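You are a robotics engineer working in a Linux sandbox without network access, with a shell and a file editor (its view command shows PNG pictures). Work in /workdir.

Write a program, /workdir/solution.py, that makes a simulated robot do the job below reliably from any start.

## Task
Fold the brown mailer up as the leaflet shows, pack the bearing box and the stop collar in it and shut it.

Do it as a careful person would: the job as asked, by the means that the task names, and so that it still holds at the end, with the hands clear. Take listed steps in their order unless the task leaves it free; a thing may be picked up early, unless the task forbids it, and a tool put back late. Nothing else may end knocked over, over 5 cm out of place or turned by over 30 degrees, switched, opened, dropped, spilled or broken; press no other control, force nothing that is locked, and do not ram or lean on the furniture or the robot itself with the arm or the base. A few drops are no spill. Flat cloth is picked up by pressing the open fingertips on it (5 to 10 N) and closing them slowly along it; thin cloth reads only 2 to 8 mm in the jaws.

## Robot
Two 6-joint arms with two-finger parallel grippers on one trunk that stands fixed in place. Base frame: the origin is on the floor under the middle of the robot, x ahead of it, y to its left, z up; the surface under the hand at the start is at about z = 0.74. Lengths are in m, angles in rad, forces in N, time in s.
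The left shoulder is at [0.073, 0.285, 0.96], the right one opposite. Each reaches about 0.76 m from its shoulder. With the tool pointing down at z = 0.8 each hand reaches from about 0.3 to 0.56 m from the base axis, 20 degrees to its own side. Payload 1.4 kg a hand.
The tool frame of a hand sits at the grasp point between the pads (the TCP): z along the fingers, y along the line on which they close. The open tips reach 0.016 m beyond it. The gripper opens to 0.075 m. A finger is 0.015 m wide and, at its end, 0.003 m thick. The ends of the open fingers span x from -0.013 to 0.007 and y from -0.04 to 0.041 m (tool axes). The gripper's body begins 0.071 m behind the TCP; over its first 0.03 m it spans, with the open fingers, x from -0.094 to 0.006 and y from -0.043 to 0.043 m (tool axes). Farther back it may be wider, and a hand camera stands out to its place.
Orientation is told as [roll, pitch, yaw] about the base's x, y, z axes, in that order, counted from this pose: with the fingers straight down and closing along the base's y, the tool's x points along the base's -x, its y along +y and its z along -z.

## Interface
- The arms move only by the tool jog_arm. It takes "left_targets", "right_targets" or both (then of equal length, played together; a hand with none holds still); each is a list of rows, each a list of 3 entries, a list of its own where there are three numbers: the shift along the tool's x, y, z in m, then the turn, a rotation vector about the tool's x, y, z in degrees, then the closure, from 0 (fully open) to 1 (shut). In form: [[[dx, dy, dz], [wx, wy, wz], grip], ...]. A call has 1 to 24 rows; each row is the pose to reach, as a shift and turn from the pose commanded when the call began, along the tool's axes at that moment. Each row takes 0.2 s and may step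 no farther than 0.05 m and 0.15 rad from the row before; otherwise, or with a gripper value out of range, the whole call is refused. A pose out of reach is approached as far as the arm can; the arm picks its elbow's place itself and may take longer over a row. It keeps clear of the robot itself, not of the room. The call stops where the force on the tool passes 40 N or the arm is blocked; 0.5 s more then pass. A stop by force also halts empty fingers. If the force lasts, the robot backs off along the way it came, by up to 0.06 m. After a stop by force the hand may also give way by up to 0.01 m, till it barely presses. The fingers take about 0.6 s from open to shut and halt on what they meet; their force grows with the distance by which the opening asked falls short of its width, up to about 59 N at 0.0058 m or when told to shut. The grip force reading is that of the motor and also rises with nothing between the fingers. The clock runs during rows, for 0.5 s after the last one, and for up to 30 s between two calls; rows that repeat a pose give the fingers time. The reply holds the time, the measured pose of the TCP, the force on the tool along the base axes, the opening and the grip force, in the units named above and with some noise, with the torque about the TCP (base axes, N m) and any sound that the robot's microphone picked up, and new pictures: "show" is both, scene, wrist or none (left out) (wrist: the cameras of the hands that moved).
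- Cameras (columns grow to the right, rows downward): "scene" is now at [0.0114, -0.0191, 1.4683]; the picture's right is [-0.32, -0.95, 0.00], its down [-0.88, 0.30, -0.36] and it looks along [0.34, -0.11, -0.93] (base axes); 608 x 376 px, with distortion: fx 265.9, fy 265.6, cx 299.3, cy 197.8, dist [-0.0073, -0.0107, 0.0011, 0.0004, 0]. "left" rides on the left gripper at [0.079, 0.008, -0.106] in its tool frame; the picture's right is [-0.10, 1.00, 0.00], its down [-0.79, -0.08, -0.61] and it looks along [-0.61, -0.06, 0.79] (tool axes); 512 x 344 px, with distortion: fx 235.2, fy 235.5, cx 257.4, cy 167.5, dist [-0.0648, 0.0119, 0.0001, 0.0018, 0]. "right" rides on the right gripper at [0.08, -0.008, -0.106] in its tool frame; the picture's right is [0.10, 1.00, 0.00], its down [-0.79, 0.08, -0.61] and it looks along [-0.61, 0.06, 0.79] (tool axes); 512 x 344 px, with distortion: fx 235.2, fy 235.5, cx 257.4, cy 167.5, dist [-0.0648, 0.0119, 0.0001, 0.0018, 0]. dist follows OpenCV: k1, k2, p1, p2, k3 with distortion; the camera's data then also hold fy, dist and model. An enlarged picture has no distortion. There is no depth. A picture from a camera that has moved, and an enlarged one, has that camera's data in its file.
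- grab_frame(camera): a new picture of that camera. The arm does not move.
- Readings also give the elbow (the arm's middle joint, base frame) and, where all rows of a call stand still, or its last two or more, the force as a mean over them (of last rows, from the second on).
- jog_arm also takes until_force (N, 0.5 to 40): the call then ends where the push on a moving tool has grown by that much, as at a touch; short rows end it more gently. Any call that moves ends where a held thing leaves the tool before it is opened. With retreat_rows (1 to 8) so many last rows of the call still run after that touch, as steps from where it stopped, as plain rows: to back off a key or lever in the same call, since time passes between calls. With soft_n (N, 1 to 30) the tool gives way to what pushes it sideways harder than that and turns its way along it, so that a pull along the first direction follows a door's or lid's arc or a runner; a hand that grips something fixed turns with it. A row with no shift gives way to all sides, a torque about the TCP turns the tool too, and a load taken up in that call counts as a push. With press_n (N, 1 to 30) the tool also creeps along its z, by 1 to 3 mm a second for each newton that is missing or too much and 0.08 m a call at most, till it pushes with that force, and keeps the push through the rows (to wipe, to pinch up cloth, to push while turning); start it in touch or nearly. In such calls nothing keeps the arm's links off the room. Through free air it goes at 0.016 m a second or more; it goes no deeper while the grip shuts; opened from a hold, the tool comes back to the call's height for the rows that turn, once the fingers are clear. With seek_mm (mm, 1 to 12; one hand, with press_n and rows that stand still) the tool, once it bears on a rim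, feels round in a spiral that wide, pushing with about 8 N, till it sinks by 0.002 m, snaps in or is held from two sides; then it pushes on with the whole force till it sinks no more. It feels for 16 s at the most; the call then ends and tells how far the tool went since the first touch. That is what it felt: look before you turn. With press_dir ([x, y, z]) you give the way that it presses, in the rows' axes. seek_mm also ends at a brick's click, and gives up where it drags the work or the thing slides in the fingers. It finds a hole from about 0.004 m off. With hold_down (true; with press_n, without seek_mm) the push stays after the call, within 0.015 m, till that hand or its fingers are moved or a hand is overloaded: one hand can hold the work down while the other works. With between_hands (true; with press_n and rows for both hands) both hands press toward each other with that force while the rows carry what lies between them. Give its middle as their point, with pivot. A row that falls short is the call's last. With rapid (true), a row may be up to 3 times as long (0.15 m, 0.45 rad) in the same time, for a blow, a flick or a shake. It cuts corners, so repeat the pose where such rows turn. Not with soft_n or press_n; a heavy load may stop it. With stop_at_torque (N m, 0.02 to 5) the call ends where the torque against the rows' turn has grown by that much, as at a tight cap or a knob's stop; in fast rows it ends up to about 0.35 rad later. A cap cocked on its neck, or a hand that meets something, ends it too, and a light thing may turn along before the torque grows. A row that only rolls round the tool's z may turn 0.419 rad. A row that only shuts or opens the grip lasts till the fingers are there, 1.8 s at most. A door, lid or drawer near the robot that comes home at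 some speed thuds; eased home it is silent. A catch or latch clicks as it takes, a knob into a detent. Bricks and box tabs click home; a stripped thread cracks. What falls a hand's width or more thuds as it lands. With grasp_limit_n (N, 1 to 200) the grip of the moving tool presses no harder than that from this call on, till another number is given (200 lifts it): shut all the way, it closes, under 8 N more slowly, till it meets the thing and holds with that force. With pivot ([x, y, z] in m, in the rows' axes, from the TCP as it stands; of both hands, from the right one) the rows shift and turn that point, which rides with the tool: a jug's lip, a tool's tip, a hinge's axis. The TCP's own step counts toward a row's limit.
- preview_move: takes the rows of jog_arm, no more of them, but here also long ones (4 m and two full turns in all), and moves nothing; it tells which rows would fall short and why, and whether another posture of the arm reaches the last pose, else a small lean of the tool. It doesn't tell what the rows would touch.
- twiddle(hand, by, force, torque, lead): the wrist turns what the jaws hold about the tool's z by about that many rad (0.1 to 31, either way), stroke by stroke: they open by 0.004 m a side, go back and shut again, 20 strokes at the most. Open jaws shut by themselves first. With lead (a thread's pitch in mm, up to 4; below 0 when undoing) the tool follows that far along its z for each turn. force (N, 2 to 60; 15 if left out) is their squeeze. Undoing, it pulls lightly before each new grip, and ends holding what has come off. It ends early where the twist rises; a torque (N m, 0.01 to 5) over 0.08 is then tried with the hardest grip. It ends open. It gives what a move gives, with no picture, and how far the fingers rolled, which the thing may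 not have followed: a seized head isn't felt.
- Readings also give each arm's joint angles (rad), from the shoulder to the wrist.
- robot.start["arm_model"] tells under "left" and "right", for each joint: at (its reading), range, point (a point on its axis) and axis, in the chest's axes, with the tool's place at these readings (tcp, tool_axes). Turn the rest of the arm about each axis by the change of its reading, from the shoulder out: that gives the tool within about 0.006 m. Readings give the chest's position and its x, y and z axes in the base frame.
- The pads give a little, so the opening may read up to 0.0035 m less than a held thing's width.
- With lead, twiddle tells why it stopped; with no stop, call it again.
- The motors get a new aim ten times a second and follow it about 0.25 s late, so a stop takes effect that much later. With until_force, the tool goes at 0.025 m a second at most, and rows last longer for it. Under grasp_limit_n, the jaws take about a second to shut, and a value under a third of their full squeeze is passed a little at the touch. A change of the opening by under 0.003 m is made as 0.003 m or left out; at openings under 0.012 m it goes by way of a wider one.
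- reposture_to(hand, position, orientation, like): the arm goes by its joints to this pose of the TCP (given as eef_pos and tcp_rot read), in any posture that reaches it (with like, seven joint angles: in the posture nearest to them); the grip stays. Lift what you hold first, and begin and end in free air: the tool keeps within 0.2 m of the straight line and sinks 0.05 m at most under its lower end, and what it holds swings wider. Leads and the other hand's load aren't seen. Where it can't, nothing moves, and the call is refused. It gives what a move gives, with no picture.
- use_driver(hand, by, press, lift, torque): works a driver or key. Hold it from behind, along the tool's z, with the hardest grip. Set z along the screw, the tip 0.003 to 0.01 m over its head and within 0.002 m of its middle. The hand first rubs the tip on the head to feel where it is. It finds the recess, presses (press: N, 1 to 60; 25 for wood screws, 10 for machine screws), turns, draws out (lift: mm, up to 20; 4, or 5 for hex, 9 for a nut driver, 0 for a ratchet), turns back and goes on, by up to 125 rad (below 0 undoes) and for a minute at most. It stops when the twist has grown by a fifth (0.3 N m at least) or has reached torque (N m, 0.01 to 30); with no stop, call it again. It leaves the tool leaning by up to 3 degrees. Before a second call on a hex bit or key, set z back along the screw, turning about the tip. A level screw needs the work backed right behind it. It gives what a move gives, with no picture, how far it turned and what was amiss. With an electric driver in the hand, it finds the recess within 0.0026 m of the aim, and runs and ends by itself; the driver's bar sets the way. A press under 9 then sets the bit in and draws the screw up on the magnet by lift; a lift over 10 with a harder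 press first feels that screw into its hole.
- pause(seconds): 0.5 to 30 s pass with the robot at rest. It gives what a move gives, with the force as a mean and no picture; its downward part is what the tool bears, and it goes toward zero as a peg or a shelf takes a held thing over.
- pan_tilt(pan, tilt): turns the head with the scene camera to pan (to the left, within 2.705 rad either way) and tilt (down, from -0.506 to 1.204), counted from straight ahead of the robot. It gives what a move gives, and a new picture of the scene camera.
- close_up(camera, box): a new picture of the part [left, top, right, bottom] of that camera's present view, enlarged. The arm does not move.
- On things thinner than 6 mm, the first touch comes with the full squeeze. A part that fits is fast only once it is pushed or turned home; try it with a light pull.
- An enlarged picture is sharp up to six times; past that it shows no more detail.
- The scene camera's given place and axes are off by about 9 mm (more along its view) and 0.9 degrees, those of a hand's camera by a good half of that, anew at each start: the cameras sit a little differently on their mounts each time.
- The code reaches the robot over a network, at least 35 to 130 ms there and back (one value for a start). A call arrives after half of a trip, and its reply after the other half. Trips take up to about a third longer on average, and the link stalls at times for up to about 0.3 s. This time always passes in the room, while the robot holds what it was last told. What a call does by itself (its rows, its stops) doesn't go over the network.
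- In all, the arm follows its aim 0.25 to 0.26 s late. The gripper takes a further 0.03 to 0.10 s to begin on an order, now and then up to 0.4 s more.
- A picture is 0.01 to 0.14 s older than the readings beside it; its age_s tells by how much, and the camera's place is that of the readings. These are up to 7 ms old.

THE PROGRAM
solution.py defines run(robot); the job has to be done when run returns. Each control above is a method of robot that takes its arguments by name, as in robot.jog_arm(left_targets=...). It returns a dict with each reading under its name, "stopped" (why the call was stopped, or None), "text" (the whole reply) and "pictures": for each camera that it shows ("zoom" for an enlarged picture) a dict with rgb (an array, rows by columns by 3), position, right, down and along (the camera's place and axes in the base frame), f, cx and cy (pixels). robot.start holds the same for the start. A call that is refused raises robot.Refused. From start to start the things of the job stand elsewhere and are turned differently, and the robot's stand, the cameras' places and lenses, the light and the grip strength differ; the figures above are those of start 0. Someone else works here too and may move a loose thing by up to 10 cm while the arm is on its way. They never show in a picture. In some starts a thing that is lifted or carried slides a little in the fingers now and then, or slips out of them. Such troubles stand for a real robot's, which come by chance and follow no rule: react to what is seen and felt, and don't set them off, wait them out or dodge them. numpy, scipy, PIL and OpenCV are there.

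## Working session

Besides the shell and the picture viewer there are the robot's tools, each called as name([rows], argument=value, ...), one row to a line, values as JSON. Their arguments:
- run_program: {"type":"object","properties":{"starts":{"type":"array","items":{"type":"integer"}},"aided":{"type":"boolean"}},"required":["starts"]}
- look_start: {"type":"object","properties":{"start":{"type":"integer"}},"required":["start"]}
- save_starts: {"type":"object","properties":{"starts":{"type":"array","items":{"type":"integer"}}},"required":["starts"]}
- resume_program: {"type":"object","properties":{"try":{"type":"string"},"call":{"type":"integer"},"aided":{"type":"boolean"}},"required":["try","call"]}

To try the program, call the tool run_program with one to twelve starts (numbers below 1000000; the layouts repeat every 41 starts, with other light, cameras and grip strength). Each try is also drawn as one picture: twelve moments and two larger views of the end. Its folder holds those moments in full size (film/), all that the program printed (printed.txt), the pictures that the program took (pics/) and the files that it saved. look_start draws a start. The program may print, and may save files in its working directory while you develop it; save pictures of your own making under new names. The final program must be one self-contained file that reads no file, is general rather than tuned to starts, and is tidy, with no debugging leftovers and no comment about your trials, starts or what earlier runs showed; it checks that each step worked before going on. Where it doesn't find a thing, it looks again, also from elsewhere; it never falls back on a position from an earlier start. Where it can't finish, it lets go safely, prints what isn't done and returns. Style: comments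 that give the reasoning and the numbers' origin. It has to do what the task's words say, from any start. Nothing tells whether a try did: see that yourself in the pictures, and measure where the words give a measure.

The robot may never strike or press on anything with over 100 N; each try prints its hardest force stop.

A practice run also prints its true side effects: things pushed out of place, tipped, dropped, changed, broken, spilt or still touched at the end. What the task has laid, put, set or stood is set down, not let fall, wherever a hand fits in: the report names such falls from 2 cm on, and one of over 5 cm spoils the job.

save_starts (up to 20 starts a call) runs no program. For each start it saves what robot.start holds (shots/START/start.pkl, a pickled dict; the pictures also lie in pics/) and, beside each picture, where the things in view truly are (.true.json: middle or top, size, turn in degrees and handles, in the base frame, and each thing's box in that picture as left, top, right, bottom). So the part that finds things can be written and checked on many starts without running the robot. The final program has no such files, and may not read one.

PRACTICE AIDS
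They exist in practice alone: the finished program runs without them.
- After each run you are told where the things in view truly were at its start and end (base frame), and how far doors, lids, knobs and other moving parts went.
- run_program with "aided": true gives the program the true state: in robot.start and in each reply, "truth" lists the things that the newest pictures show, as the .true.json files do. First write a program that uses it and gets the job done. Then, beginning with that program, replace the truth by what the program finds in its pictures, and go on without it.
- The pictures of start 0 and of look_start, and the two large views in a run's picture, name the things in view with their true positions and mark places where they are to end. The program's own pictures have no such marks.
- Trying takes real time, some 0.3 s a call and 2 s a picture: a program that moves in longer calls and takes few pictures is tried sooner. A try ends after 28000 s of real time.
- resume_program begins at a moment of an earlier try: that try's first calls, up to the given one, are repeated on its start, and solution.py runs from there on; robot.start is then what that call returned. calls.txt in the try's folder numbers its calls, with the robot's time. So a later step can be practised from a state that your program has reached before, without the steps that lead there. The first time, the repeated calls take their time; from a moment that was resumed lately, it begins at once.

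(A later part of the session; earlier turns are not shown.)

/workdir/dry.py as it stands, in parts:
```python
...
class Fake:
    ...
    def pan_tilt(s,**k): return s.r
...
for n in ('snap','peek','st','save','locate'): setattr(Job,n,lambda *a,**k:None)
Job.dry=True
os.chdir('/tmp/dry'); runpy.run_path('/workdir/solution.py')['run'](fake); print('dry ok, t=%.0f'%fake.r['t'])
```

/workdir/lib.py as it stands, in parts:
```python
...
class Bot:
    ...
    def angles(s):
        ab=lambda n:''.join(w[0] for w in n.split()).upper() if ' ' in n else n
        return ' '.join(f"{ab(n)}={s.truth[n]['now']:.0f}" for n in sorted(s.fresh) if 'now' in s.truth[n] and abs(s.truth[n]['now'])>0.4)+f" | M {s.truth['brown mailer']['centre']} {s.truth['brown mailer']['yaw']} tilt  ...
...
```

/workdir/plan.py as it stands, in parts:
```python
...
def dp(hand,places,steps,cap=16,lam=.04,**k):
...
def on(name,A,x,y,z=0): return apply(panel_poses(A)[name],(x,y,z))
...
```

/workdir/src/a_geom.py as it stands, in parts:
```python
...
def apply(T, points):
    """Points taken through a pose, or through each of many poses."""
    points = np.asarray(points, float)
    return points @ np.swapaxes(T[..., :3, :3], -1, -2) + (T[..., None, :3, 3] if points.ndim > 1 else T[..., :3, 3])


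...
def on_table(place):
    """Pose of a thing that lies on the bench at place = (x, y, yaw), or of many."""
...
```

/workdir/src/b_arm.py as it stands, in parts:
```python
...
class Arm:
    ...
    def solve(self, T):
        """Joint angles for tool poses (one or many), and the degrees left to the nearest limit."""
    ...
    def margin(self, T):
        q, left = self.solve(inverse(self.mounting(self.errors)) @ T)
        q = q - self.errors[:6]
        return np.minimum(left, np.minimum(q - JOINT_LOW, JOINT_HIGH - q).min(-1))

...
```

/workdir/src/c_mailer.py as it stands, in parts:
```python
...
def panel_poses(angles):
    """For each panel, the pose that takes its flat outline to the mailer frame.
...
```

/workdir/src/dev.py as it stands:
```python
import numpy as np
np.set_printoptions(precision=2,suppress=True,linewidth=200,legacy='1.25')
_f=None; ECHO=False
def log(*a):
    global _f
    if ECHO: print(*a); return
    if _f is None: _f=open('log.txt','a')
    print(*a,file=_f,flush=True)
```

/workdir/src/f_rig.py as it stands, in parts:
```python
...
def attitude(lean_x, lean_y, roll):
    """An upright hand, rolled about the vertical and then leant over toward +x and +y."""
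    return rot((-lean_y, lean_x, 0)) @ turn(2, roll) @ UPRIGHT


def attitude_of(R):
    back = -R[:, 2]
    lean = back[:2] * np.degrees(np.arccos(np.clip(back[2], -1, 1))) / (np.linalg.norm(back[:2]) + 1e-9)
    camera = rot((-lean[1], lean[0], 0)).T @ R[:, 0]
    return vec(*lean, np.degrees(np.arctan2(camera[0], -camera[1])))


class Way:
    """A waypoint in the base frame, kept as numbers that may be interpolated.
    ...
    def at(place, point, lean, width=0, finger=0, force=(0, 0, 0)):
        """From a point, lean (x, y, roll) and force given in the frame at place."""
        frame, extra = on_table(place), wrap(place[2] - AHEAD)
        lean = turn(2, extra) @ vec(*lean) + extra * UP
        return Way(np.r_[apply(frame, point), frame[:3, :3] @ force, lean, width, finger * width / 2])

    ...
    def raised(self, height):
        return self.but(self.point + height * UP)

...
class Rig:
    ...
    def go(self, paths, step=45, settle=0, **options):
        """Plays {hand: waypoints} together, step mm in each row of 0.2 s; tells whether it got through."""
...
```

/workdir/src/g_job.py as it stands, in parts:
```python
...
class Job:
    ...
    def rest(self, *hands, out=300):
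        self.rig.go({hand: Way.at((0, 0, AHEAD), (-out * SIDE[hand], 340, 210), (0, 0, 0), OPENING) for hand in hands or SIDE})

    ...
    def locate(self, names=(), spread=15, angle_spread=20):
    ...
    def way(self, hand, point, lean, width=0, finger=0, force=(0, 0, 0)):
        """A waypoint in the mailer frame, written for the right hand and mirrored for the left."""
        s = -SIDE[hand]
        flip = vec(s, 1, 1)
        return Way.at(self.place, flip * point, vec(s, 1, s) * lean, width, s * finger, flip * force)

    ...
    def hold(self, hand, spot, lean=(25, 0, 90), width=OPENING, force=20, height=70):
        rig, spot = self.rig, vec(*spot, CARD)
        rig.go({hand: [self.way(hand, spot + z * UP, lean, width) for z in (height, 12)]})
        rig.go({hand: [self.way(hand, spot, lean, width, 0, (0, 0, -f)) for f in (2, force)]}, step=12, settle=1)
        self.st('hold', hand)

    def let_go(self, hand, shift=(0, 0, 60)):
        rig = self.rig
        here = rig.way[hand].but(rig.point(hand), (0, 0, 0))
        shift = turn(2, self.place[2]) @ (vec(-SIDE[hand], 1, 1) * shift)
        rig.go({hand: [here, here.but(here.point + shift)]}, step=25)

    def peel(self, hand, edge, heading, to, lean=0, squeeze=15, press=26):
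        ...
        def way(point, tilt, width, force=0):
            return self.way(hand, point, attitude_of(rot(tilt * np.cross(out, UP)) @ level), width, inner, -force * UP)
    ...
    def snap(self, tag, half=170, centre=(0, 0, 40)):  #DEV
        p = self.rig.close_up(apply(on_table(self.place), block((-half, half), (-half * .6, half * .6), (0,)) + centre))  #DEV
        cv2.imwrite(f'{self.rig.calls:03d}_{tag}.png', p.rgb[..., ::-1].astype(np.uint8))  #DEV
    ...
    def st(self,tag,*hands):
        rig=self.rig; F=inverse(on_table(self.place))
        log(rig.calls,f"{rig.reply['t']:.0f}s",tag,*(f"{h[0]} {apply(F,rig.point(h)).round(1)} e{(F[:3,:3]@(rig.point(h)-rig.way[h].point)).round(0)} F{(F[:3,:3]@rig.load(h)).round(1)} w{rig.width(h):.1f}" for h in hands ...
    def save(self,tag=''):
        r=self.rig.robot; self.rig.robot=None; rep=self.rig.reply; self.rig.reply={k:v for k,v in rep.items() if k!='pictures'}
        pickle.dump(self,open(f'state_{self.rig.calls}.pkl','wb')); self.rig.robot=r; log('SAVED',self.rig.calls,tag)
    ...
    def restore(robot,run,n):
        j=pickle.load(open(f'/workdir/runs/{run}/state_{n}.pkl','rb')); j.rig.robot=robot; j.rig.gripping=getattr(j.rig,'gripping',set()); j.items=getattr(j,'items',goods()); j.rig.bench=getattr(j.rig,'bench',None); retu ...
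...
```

```bash
cd /workdir
cat > p1.py <<'E'
from plan import *
from g_job import *
j=Job.restore(None,'031_start17',148); print(j.rig.bench.margin(apply(on_table(j.place),[(146,-63,0),(-146,-63,0),(156,-73,0)])),j.rig.bench.margin(np.array([(x,0) for x in (240,260,280)])))
pl=[(420,0,-90)]
for ear,y,ls in (('right front ear',-78,[(60,-20,-15),(60,-20,-15),(50,-10,-15),(50,-10,-15),(40,0,0),(30,10,0),(25,10,0)]),('right back ear',78,[(60,-10,-15),(60,-10,-15),(50,-10,-30),(30,-20,-60),(10,-20,-75),(0,-30,-75),(0,-30,-75)])):
    print(ear); st=[]
    for ph in (0,30,60,90,120,145,165):
        A={'back':71,'front':75,'right wing':22,ear:ph}
        if 'back' in ear: A['right front ear']=85
        st.append(dict(pt=on(ear,A,130,y,-5),A=A,t0=14))
    dp('right',pl,st,cap=14)
E
time python3 p1.py
```

```text
[ -8.  24. -16.] [-24.  -4.  20.]
right front ear
[130 -67  21] [ 60 -20 -15] score 8 best 8 card=8 table=15 ik=61 shelf=68 q=[1, 42, 141, -36, -58, 34]
[127 -47  26] [ 50 -30 -30] score 13 best 15 card=13 table=28 ik=56 shelf=58 q=[4, 38, 147, -48, -44, 52]
[114 -31  31] [ 50 -20 -30] score 22 best 25 card=22 table=32 ik=82 shelf=81 q=[5, 37, 134, -24, -46, 49]
[ 95 -23  33] [ 50 -10 -30] score 26 best 26 card=26 table=28 ik=82 shelf=99 q=[8, 41, 122, -5, -47, 48]
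[ 74 -26  32] [ 40   0 -45] score 21 best 25 card=21 table=34 ik=98 shelf=99 q=[13, 42, 111, 16, -39, 62]
[ 60 -36  29] [ 40   0 -45] score 14 best 23 card=14 table=31 ik=99 shelf=99 q=[16, 41, 114, 12, -38, 65]
[ 53 -47  26] [ 30  10 -45] score 10 best 21 card=10 table=37 ik=107 shelf=99 q=[19, 45, 101, 33, -32, 65]
right back ear
[130  68  20] [ 60 -30 -15] score 8 best 9 card=8 table=8 ik=66 shelf=99 q=[1, 53, 115, -36, -55, 41]
[127  49  27] [ 60 -20   0] score 10 best 15 card=10 table=21 ik=62 shelf=99 q=[2, 49, 112, -15, -57, 21]
[114  33  32] [ 60 -20   0] score 22 best 22 card=22 table=27 ik=64 shelf=99 q=[4, 46, 117, -20, -56, 23]
[95 26 35] [ 50 -30  15] score 17 best 27 card=19 table=17 ik=90 shelf=99 q=[12, 37, 130, -34, -39, 14]
[74 28 34] [ 40 -30  30] score 9 best 18 card=9 table=27 ik=96 shelf=99 q=[20, 32, 127, -25, -24, 1]
[60 38 31] [ 30 -40  45] score 12 best 18 card=12 table=25 ik=92 shelf=99 q=[30, 33, 129, -31, -5, -12]
[53 49 27] [ 30 -40  45] score 13 best 21 card=13 table=21 ik=99 shelf=99 q=[30, 35, 125, -30, -5, -12]
real	0m12.240s
user	0m10.841s
sys	0m1.414s
```

```bash
cd /workdir
cat > solution.py <<'E'
import sys; sys.path.insert(0,'/workdir/src')
from g_job import *
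def ip(t,k,*v): return [np.interp(t,k,x) for x in v]
def run(robot):
    j=Job.restore(robot,'031_start17',148); rig=j.rig; R,Lh='right','left'; j.angles={'back':71,'right wing':22}
    def P(pl,z,f): return {h:Way.at(pl,(-190*SIDE[h],0,z),(0,0,-60*SIDE[h]),0,0,(0,0,-f)) for h in SIDE}
    def go(*ps,**k): rig.go({h:[p[h] for p in ps] for h in SIDE},**k)
    g=vec(455,0,-90); go(P(j.place,70,0),P(j.place,12,0)); go(P(j.place,3,5),step=10,settle=1); go(P(g,3,5),step=10,settle=2); j.st('dragged'); go(P(g,20,0),P(g,80,0)); j.rest(); j.place=vec(430,-6,-91); j.locate(['back'],25)
    j.peel(R,(55,-119),-90,28)
    j.hold(Lh,(35,10),(25,0,90),40,26)
    on=lambda th,x,y,z=-CARD/2: apply(panel_poses({'front':th})['front'],(x,y,z))
    W=lambda p,lean,w=50,F=(0,0,0): j.way(R,p,lean,w,1,F)
    def push(th,x,F=2.5):
        lean=np.interp(th,[20,60,110,160],[28,32,25,15]); n=panel_poses({'front':th})['front'][:3,2]
        p=on(th,x,-119)+12*vec(0,sin(lean),-cos(lean)) if th<90-lean else on(th,x,-107)
        return W(p,(np.interp(th,[20,90],[0,15]),-lean,90),np.interp(th,[90,120],[50,10]),F*n)
    rig.go({R:[W((60,-135,70),(0,-25,90)),W((60,-130,3),(0,-28,90)),W((60,-116,3),(0,-28,90))]},step=25); j.st('under',R)
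    rig.go({R:[push(th,60) for th in (20,35,50,70,85)]},step=12,settle=1); j.st('85',R)
    rig.go({R:[push(th,60,0) for th in (70,50,30)]},step=20); j.st('back',R)
    j.let_go(Lh,(10,0,100)); j.hold(Lh,(185,0),(25,0,90),70,28,height=110)
    for ths in ((40,55,70,90),(110,),(130,),(145,),(155,)):
        rig.go({R:[push(th,30) for th in ths]},step=12,settle=1); j.st(f'th {ths}',R)
    rig.go({R:[push(th,30,0) for th in (135,110,85,65)]+[push(65,30,0).raised(40)]},step=20); j.st('back',R)
    j.angles['front']=75; j.save()
    def ear(hand,wall):
        name=f'right {wall} ear'; s=-1 if wall=='front' else 1; k=[0,30,60,90,120,145,165]
        L=([58,55,50,50,40,40,30],[-22,-25,-20,-10,0,0,10],[-20,-25,-30,-30,-45,-45,-45]) if s<0 else ([58,58,58,50,40,30,30],[-27,-20,-20,-30,-30,-38,-40],[-12,0,0,15,30,45,45])
        def w(ph,F=0,z=-5,a=130):
            T=panel_poses({**j.angles,name:ph})[name]; return j.way(hand,apply(T,(a,78*s,z)),ip(ph,k,*L),0,0,F*T[:3,2])
        rig.go({hand:[w(0,0,-14,165).raised(90),w(0,0,-14,165),w(0,0,-14)]})
        for phs in ((0,20,40,60),(80,100,120),(135,150),(160,),(170,)):
            rig.go({hand:[w(ph,1.4) for ph in phs]},step=10,settle=1); j.st(f'{wall} {phs}',hand)
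        j.snap(hand+wall,120)
        rig.go({hand:[w(ph) for ph in (150,125,100,75)]+[w(70,0,-12,150),w(70,0,-12,170).raised(50)]},step=20); j.st('free',hand)
    rig.go({R:j.way(R,(170,-90,120),(40,-20,0))})
    ear(R,'front'); ear(R,'back')
    j.let_go(Lh); j.rest(); j.locate(); j.snap('end'); j.save(); robot.pan_tilt(pan=2.5,tilt=-0.5)
E
./dry.py
```

```text
REACH 157 right -6.6 [ 35.  77.  38.  88. -16. -58.]Traceback (most recent call last):
  File "/workdir/./dry.py", line 31, in <module>
    os.chdir('/tmp/dry'); runpy.run_path('/workdir/solution.py')['run'](fake); print('dry ok, t=%.0f'%fake.r['t'])
                          ~~~~~~~~~~~~~~~~~~~~~~~~~~~~~~~~~~~~~~~~~~~~~^^^^^^
  File "/workdir/solution.py", line 9, in run
    j.peel(R,(55,-119),-90,28)
    ~~~~~~^^^^^^^^^^^^^^^^^^^^
  File "/workdir/src/g_job.py", line 160, in peel
    rig.play([{hand: way(anchor, tilt, width, press)} for tilt in np.linspace(-5, to, 12)[1:]])
    ~~~~~~~~^^^^^^^^^^^^^^^^^^^^^^^^^^^^^^^^^^^^^^^^^^^^^^^^^^^^^^^^^^^^^^^^^^^^^^^^^^^^^^^^^^^
  File "/workdir/src/f_rig.py", line 143, in play
    self.check(rows)  #DEV
    ~~~~~~~~~~^^^^^^
  File "/workdir/src/f_rig.py", line 212, in check
    if m<-4: raise Failed('reach')
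             ^^^^^^^^^^^^^^^^^^^^^
a_geom.Failed: reach
```

```bash
cd /workdir; cat > p1.py <<'E'
from plan import *
a=Arm('right')
for pl in ((430,0,-90),(460,0,-90),(430,-60,-90),(460,-60,-90),(460,-60,-105),(460,-60,-75)):
  out=vec(0,-1,0); r=[]
  for ex in (55,):
   for lean in (-20,0,15,25):
    level=rot(lean*out)@attitude(0,0,90)
    r.append([round(float(a.solve(Way.at(pl,(ex,-49,3),attitude_of(rot(t*np.cross(out,UP))@level),62,-1).pose)[1])) for t in (20,24,28)])
  print(pl,r, attitude_of(rot(25*out)@attitude(0,0,90)))
E
python3 p1.py
```

```text
(430, 0, -90) [[38, 32, 25], [19, 13, 6], [2, -6, -20], [-19, -23, -31]] [-25.  -0.  90.]
(460, 0, -90) [[32, 25, 18], [13, 4, -6], [-15, -25, -34], [-32, -40, -49]] [-25.  -0.  90.]
(430, -60, -90) [[39, 32, 26], [25, 19, 13], [14, 8, 2], [5, -1, -7]] [-25.  -0.  90.]
(460, -60, -90) [[33, 26, 19], [20, 13, 6], [8, 1, -8], [-2, -11, -23]] [-25.  -0.  90.]
(460, -60, -105) [[46, 40, 34], [24, 18, 12], [5, -2, -10], [-14, -21, -28]] [-25.  -0.  90.]
(460, -60, -75) [[21, 14, 6], [17, 10, 1], [12, 4, -4], [7, 0, -8]] [-25.  -0.  90.]
```

```bash
cd /workdir; sed -i 's/j.peel(R,(55,-119),-90,28)/j.peel(R,(55,-119),-90,28,-18)/' solution.py; sed -i "s/^Job.dry=True/Job.dry=True; Rig.point=lambda s,h:s.way[h].point/" dry.py; ./dry.py
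```

```text
NEAR 160 {'hands': -6}
NEAR 161 {'hands': -6}
NEAR 162 {'hands': -4}
NEAR 163 {'hands': 10}
NEAR 164 {'hands': 10}
dry ok, t=350
```

```bash
cd /workdir; sed -i 's/j.hold(Lh,(35,10),(25,0,90),40,26)/j.hold(Lh,(52,10),(28,0,90),40,26)/; s/np.interp(th,\[20,90\],\[0,15\])/18/; s/(0,-25,90)),W((60,-130,3),(0,-28,90)),W((60,-116,3),(0,-28,90))/(15,-25,90)),W((60,-130,4),(15,-28,90)),W((60,-116,4),(15,-28,90))/; s/j.hold(Lh,(185,0)/j.hold(Lh,(195,0)/' solution.py; ./dry.py
```

```text
NEAR 160 {'hands': -4}
NEAR 161 {'hands': 4}
NEAR 162 {'hands': 13}
dry ok, t=350
```

```bash
cd /workdir; sed -i 's/^    j.hold(Lh,(52,10),(28,0,90),40,26)/    rig.go({R:j.way(R,(70,-135,70),(15,-25,90),50,1)}); j.hold(Lh,(52,10),(28,0,90),40,26)/' solution.py; ./dry.py
```

```text
dry ok, t=350
```

resume_program(try="031_start17", call=148, aided=true)

```text
start 17: the program ran to its end; ended at 352 s after 49 calls; force stops 0; side effects: none; picture: runs/032_start17/film.png
truly, at the start (base frame, m): brown mailer middle [0.416, -0.052, 0.741], turned -105.0 degrees; bearing box middle [0.534, 0.222, 0.749], turned 45.0 degrees; brown mailer inside top [0.42, -0.053, 0.743], turned -105.0 degrees; stop collar middle [0.528, -0.239, 0.748], turned 26.0 degrees; brown mailer right inner wall middle [0.367, -0.24, 0.742], turned to -0.0 degrees (shut 90.0, open 0.0); brown mailer right wall top middle [0.376, -0.207, 0.742], turned to -0.0 degrees (shut 90.0, open 0.0); brown mailer right outer wall middle [0.385, -0.173, 0.742], turned to 0.0 degrees (shut 90.0, open 0.0); brown mailer right front ear middle [0.303, -0.141, 0.742], turned to 0.0 degrees (shut 90.0, open 0.0); brown mailer left inner wall middle [0.465, 0.136, 0.742], turned to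 0.0 degrees (shut 90.0, open 0.0)
truly, at the end (base frame, m): brown mailer middle [0.453, 0.0, 0.742], turned -81.0 degrees; bearing box middle [0.431, 0.495, 0.749], turned 45.0 degrees; brown mailer inside top [0.457, 0.001, 0.743], turned -81.0 degrees; stop collar middle [0.423, -0.498, 0.748], turned 27.0 degrees; brown mailer left inner wall middle [0.422, 0.192, 0.741], turned to 0.1 degrees (shut 90.0, open 0.0); brown mailer right front ear middle [0.4, -0.119, 0.772], turned to 38.1 degrees (shut 90.0, open 0.0); brown mailer left wall top middle [0.427, 0.158, 0.742], turned to -0.2 degrees (shut 90.0, open 0.0); brown mailer left front ear middle [0.355, 0.101, 0.76], turned to 0.4 degrees (shut 90.0, open 0.0); brown mailer right inner wall middle [0.483, -0.192, 0.743], turned to 0.4 degrees (shut 90.0, open 0.0); brown mailer left outer wall middle [0.433, 0.123, 0.742], turned to 0.0 degrees (shut 90.0, open 0.0); brown mailer left lid wing middle [0.549, 0.122, 0.845], turned to 0.0 degrees (shut 90.0, open 0.0); brown mailer right wall top middle [0.478, -0.158, 0.742], turned to 0.3 degrees (shut 90.0, open 0.0); brown mailer left back ear middle [0.505, 0.125, 0.768], turned to -1.0 degrees (shut 90.0, open 0.0); brown mailer right outer wall middle [0.472, -0.123, 0.742], turned to 0.7 degrees (shut 90.0, open 0.0); brown mailer right lid wing middle [0.575, -0.085, 0.849], turned to 20.2 degrees (shut 90.0, open 0.0); brown mailer right back ear middle [0.542, -0.102, 0.768], turned to -1.0 degrees (shut 90.0, open 0.0)
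truly, parts that move: brown mailer right inner wall turns from 90 (shut) to 0 (open) degrees: -0 at the start, -0 to 0.5 on the way, 0.4 at the end; brown mailer right wall top turns from 90 (shut) to 0 (open) degrees: -0 at the start, -0 to 0.5 on the way, 0.3 at the end; brown mailer right outer wall turns from 90 (shut) to 0 (open) degrees: 0 at the start, -0.1 to 0.8 on the way, 0.7 at the end; brown mailer right front ear turns from 90 (shut) to 0 (open) degrees: 0 at the start, 0 to 77.3 on the way, 38.1 at the end; brown mailer left inner wall turns from 90 (shut) to 0 (open) degrees: 0 at the start, 0 to 0.7 on the way, 0.1 at the end; brown mailer right back ear turns from 90 (shut) to 0 (open) degrees: 0.1 at the start, -3.3 to 0.1 on the way, -1 at the end; brown mailer left wall top turns from 90 (shut) to 0 (open) degrees: 0.2 at the start, -0.3 to 0.9 on the way, -0.2 at the end; brown mailer right lid wing turns from 90 (shut) to 0 (open) degrees: 0 at the start, 0 to 46.9 on the way, 20.2 at the end
```

```bash
cd /workdir; ./rr 70; ./vv 2 0.7
```

```text
/workdir/runs/032_start17/
151 263s dragged l [-238.2 79.7 2.4] e[6 -19 -1] F[0.7 -3 4.4] w0.0 r [141.9 111.7 2.8] e[8 -23 -0] F[1.3 -3.2 4.4] w0.0 | LBE=-1 RBE=-1 RLW=20 M[423, -11, 742] -91.0
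locate [432.9 -8.1 -87.4 63.7] moved [2.9 -2.1 3.6] 212 0.91 | LBE=-1 RBE=-1 RLW=20 M[428, -9, 741] -88.0
156 274s down r [63.9 -49.9 3.7] e[9 -1 -1] F[0.5 6.9 26] w73.8 | BW=61 LBE=-1 RBE=-1 RLW=20 M[428, -9, 741] -88.0
157 276s closed r [63.8 -59.9 1] e[9 -11 -4] F[-0.3 2.5 26.7] w61.4 | BW=61 LBE=-1 RBE=-1 RLW=20 M[424, -10, 742] -89.0
158 278s tilted r [64.1 -70.1 8.4] e[9 -21 4] F[0.7 -3 26.7] w59.5 | BW=61 FW=32 LBE=-1 RBE=-1 RLW=20 M[424, -10, 741] -89.0
163 290s hold l [-54.5 7.1 2] e[-2 -3 -1] F[0.5 -0.2 25.9] w39.6 | BW=61 FW=8 LBE=-1 M[424, -10, 741] -89.0
164 292s under r [62.8 -122.4 3.1] e[3 -6 -1] F[1.4 -2.1 1] w50.2 | BW=61 FW=8 LBE=-1 M[424, -10, 741] -89.0
165 295s 85 r [69.9 -97.3 38] e[10 -35 -14] F[1.4 -8.9 2.5] w50.7 | BW=61 FW=47 LBE=-1 M[429, -11, 741] -86.0
166 297s back r [65.2 -110 18.6] e[5 -4 -2] F[0.2 -0.5 0.8] w50.3 | BW=61 FW=21 LBE=-1 M[429, -11, 741] -86.0
169 304s hold l [-198.3 -6.1 0.8] e[-3 -6 -2] F[0 -1.3 27.8] w69.9 | FW=21 LBE=-1 RBE=-1 M[432, -10, 742] -86.0
170 307s th (40, 55, 70, 90) r [49.7 -78.4 39.4] e[20 -20 -13] F[2.6 -3.9 -0.2] w50.4 | BW=61 FW=46 LBE=-1 LOW=1 RBE=-1 M[446, -10, 743] -82.0 tilt 1
171 308s th (110,) r [51.4 -64.8 38] e[21 -24 -11] F[2.6 -4.7 0.2] w23.1 | BW=61 FW=49 LBE=-1 RBE=-1 M[456, -8, 742] -80.0
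172 310s th (130,) r [44.1 -38.3 35.9] e[14 -13 -5] F[1.4 -2.6 0.7] w9.7 | BW=61 FW=70 LBE=-1 RBE=-1 M[458, -7, 742] -79.0
173 311s th (145,) r [40.4 -35.9 21.8] e[10 -20 -10] F[1 -3.5 0.2] w9.7 | BW=61 FW=71 LBE=-1 RBE=-1 M[458, -7, 742] -79.0
174 312s th (155,) r [37.8 -35.1 14.4] e[8 -24 -10] F[1 -4.4 0.7] w9.7 | BW=61 FW=73 LBE=-1 RBE=-1 M[458, -7, 742] -79.0
175 314s back r [32.3 -79.4 83.4] e[2 -0 -3] F[0.4 0.4 -1] w50.1 | BW=61 FW=38 LBE=-1 RBE=-1 ROW=1 M[458, -7, 742] -79.0
SAVED 175 
178 322s front (0, 20, 40, 60) r [114.8 -32.8 31.2] e[0 -2 1] F[0.4 -0.4 -0.5] w0.0 | FW=45 LBE=-1 RBE=-1 RFE=29 M[460, -7, 742] -79.0
179 324s front (80, 100, 120) r [101.4 -29.9 20.9] e[27 -4 -11] F[9.8 -1.1 2.1] w0.0 | FW=51 LBE=-1 LOW=1 RBE=-1 RFE=54 M[459, -6, 743] -79.0 tilt 1
180 325s front (135, 150) r [97.4 -40.2 12.1] e[40 -2 -16] F[13.1 -0.1 1.6] w0.0 | FW=44 LBE=-1 RBE=-1 RFE=65 M[455, -2, 742] -80.0
181 326s front (160,) r [95.5 -46.9 12.7] e[41 -3 -14] F[10.9 -1 2.2] w0.0 | FW=43 LBE=-1 RBE=-1 RFE=73 M[452, -2, 742] -81.0
182 327s front (170,) r [94.1 -54 12] e[43 -3 -13] F[10.2 -0.9 2.6] w0.0 | FW=41 LBE=-1 RBE=-1 RFE=77 M[448, -1, 742] -82.0
184 330s free r [128.1 5.9 87] e[-1 -1 -4] F[-0.3 0 -0.7] w0.0 | FW=38 LBE=-1 RBE=-1 RFE=38 RLW=20 ROW=1 M[452, 0, 742] -81.0
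NEAR 185 {'table right': 12}
186 334s back (0, 20, 40, 60) r [111 32.4 35.5] e[-3 -5 1] F[0.7 0.5 -0.8] w0.0 | FW=38 LBE=-1 RBE=-1 RFE=38 RLW=20 ROW=1 M[452, 0, 742] -81.0
187 337s back (80, 100, 120) r [71.8 33.5 37.7] e[-3 1 0] F[0.6 0.3 0.1] w0.0 | BW=61 FW=38 LBE=-1 RBE=-1 RFE=38 ROW=1 M[452, 0, 742] -81.0
188 338s back (135, 150) r [55.9 50.6 40.3] e[-2 6 9] F[0.8 -0 -0.5] w0.0 | BW=61 FW=38 LBE=-1 RBE=-1 RFE=38 RLW=20 ROW=1 M[452, 0, 742] -81.0
189 339s back (160,) r [55.1 52.6 32.7] e[1 3 4] F[-0.3 -0.8 -0.2] w0.0 | BW=61 FW=38 LBE=-1 RBE=-1 RFE=38 RLW=20 ROW=1 M[452, 0, 742] -81.0
190 340s back (170,) r [53.3 60.3 31.9] e[2 5 6] F[0.3 -0.2 0.4] w0.0 | BW=61 FW=38 LBE=-1 RBE=-1 RFE=38 RLW=20 ROW=1 M[452, 0, 742] -81.0
192 344s free r [128.3 3.2 99.4] e[-0 1 -3] F[-0.2 -0.2 -1.8] w0.0 | LBE=-1 RBE=-1 RFE=38 RLW=20 ROW=1 M[452, 0, 742] -81.0
locate [431.4 0.3 -87.7] moved [-1.6 8.4 -0.3] 35 0.13 | LBE=-1 RBE=-1 RFE=38 RLW=20 ROW=1 M[453, 0, 742] -81.0
SAVED 196 
28.03:46
```

```bash
cd /workdir && ls && wc -l src/*.py && cat solution.py
```

```text
__pycache__
dry.py
ex.py
kin.py
lib.py
model.py
mont.py
p1.py
pics
plan.py
rr
runs
shots
solution.py
src
start0
states.py
t_cal.py
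t_cal2.py
t_cal3.py
t_col.py
t_find.py
t_fing.py
t_item.py
t_or.py
v
vv
   97 src/a_geom.py
  125 src/b_arm.py
   89 src/c_mailer.py
  226 src/d_vision.py
    8 src/dev.py
  111 src/e_bench.py
   77 src/e_calib.py
  224 src/f_rig.py
  215 src/g_job.py
 1172 total
import sys; sys.path.insert(0,'/workdir/src')
from g_job import *
def ip(t,k,*v): return [np.interp(t,k,x) for x in v]
def run(robot):
    j=Job.restore(robot,'031_start17',148); rig=j.rig; R,Lh='right','left'; j.angles={'back':71,'right wing':22}
    def P(pl,z,f): return {h:Way.at(pl,(-190*SIDE[h],0,z),(0,0,-60*SIDE[h]),0,0,(0,0,-f)) for h in SIDE}
    def go(*ps,**k): rig.go({h:[p[h] for p in ps] for h in SIDE},**k)
    g=vec(455,0,-90); go(P(j.place,70,0),P(j.place,12,0)); go(P(j.place,3,5),step=10,settle=1); go(P(g,3,5),step=10,settle=2); j.st('dragged'); go(P(g,20,0),P(g,80,0)); j.rest(); j.place=vec(430,-6,-91); j.locate(['back'],25)
    j.peel(R,(55,-119),-90,28,-18)
    rig.go({R:j.way(R,(70,-135,70),(15,-25,90),50,1)}); j.hold(Lh,(52,10),(28,0,90),40,26)
    on=lambda th,x,y,z=-CARD/2: apply(panel_poses({'front':th})['front'],(x,y,z))
    W=lambda p,lean,w=50,F=(0,0,0): j.way(R,p,lean,w,1,F)
    def push(th,x,F=2.5):
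        lean=np.interp(th,[20,60,110,160],[28,32,25,15]); n=panel_poses({'front':th})['front'][:3,2]
        p=on(th,x,-119)+12*vec(0,sin(lean),-cos(lean)) if th<90-lean else on(th,x,-107)
        return W(p,(18,-lean,90),np.interp(th,[90,120],[50,10]),F*n)
    rig.go({R:[W((60,-135,70),(15,-25,90)),W((60,-130,4),(15,-28,90)),W((60,-116,4),(15,-28,90))]},step=25); j.st('under',R)
    rig.go({R:[push(th,60) for th in (20,35,50,70,85)]},step=12,settle=1); j.st('85',R)
    rig.go({R:[push(th,60,0) for th in (70,50,30)]},step=20); j.st('back',R)
    j.let_go(Lh,(10,0,100)); j.hold(Lh,(195,0),(25,0,90),70,28,height=110)
    for ths in ((40,55,70,90),(110,),(130,),(145,),(155,)):
        rig.go({R:[push(th,30) for th in ths]},step=12,settle=1); j.st(f'th {ths}',R)
    rig.go({R:[push(th,30,0) for th in (135,110,85,65)]+[push(65,30,0).raised(40)]},step=20); j.st('back',R)
    j.angles['front']=75; j.save()
    def ear(hand,wall):
        name=f'right {wall} ear'; s=-1 if wall=='front' else 1; k=[0,30,60,90,120,145,165]
        L=([58,55,50,50,40,40,30],[-22,-25,-20,-10,0,0,10],[-20,-25,-30,-30,-45,-45,-45]) if s<0 else ([58,58,58,50,40,30,30],[-27,-20,-20,-30,-30,-38,-40],[-12,0,0,15,30,45,45])
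        def w(ph,F=0,z=-5,a=130):
            T=panel_poses({**j.angles,name:ph})[name]; return j.way(hand,apply(T,(a,78*s,z)),ip(ph,k,*L),0,0,F*T[:3,2])
        rig.go({hand:[w(0,0,-14,165).raised(90),w(0,0,-14,165),w(0,0,-14)]})
        for phs in ((0,20,40,60),(80,100,120),(135,150),(160,),(170,)):
            rig.go({hand:[w(ph,1.4) for ph in phs]},step=10,settle=1); j.st(f'{wall} {phs}',hand)
        j.snap(hand+wall,120)
        rig.go({hand:[w(ph) for ph in (150,125,100,75)]+[w(70,0,-12,150),w(70,0,-12,170).raised(50)]},step=20); j.st('free',hand)
    rig.go({R:j.way(R,(170,-90,120),(40,-20,0))})
    ear(R,'front'); ear(R,'back')
    j.let_go(Lh); j.rest(); j.locate(); j.snap('end'); j.save(); robot.pan_tilt(pan=2.5,tilt=-0.5)
```

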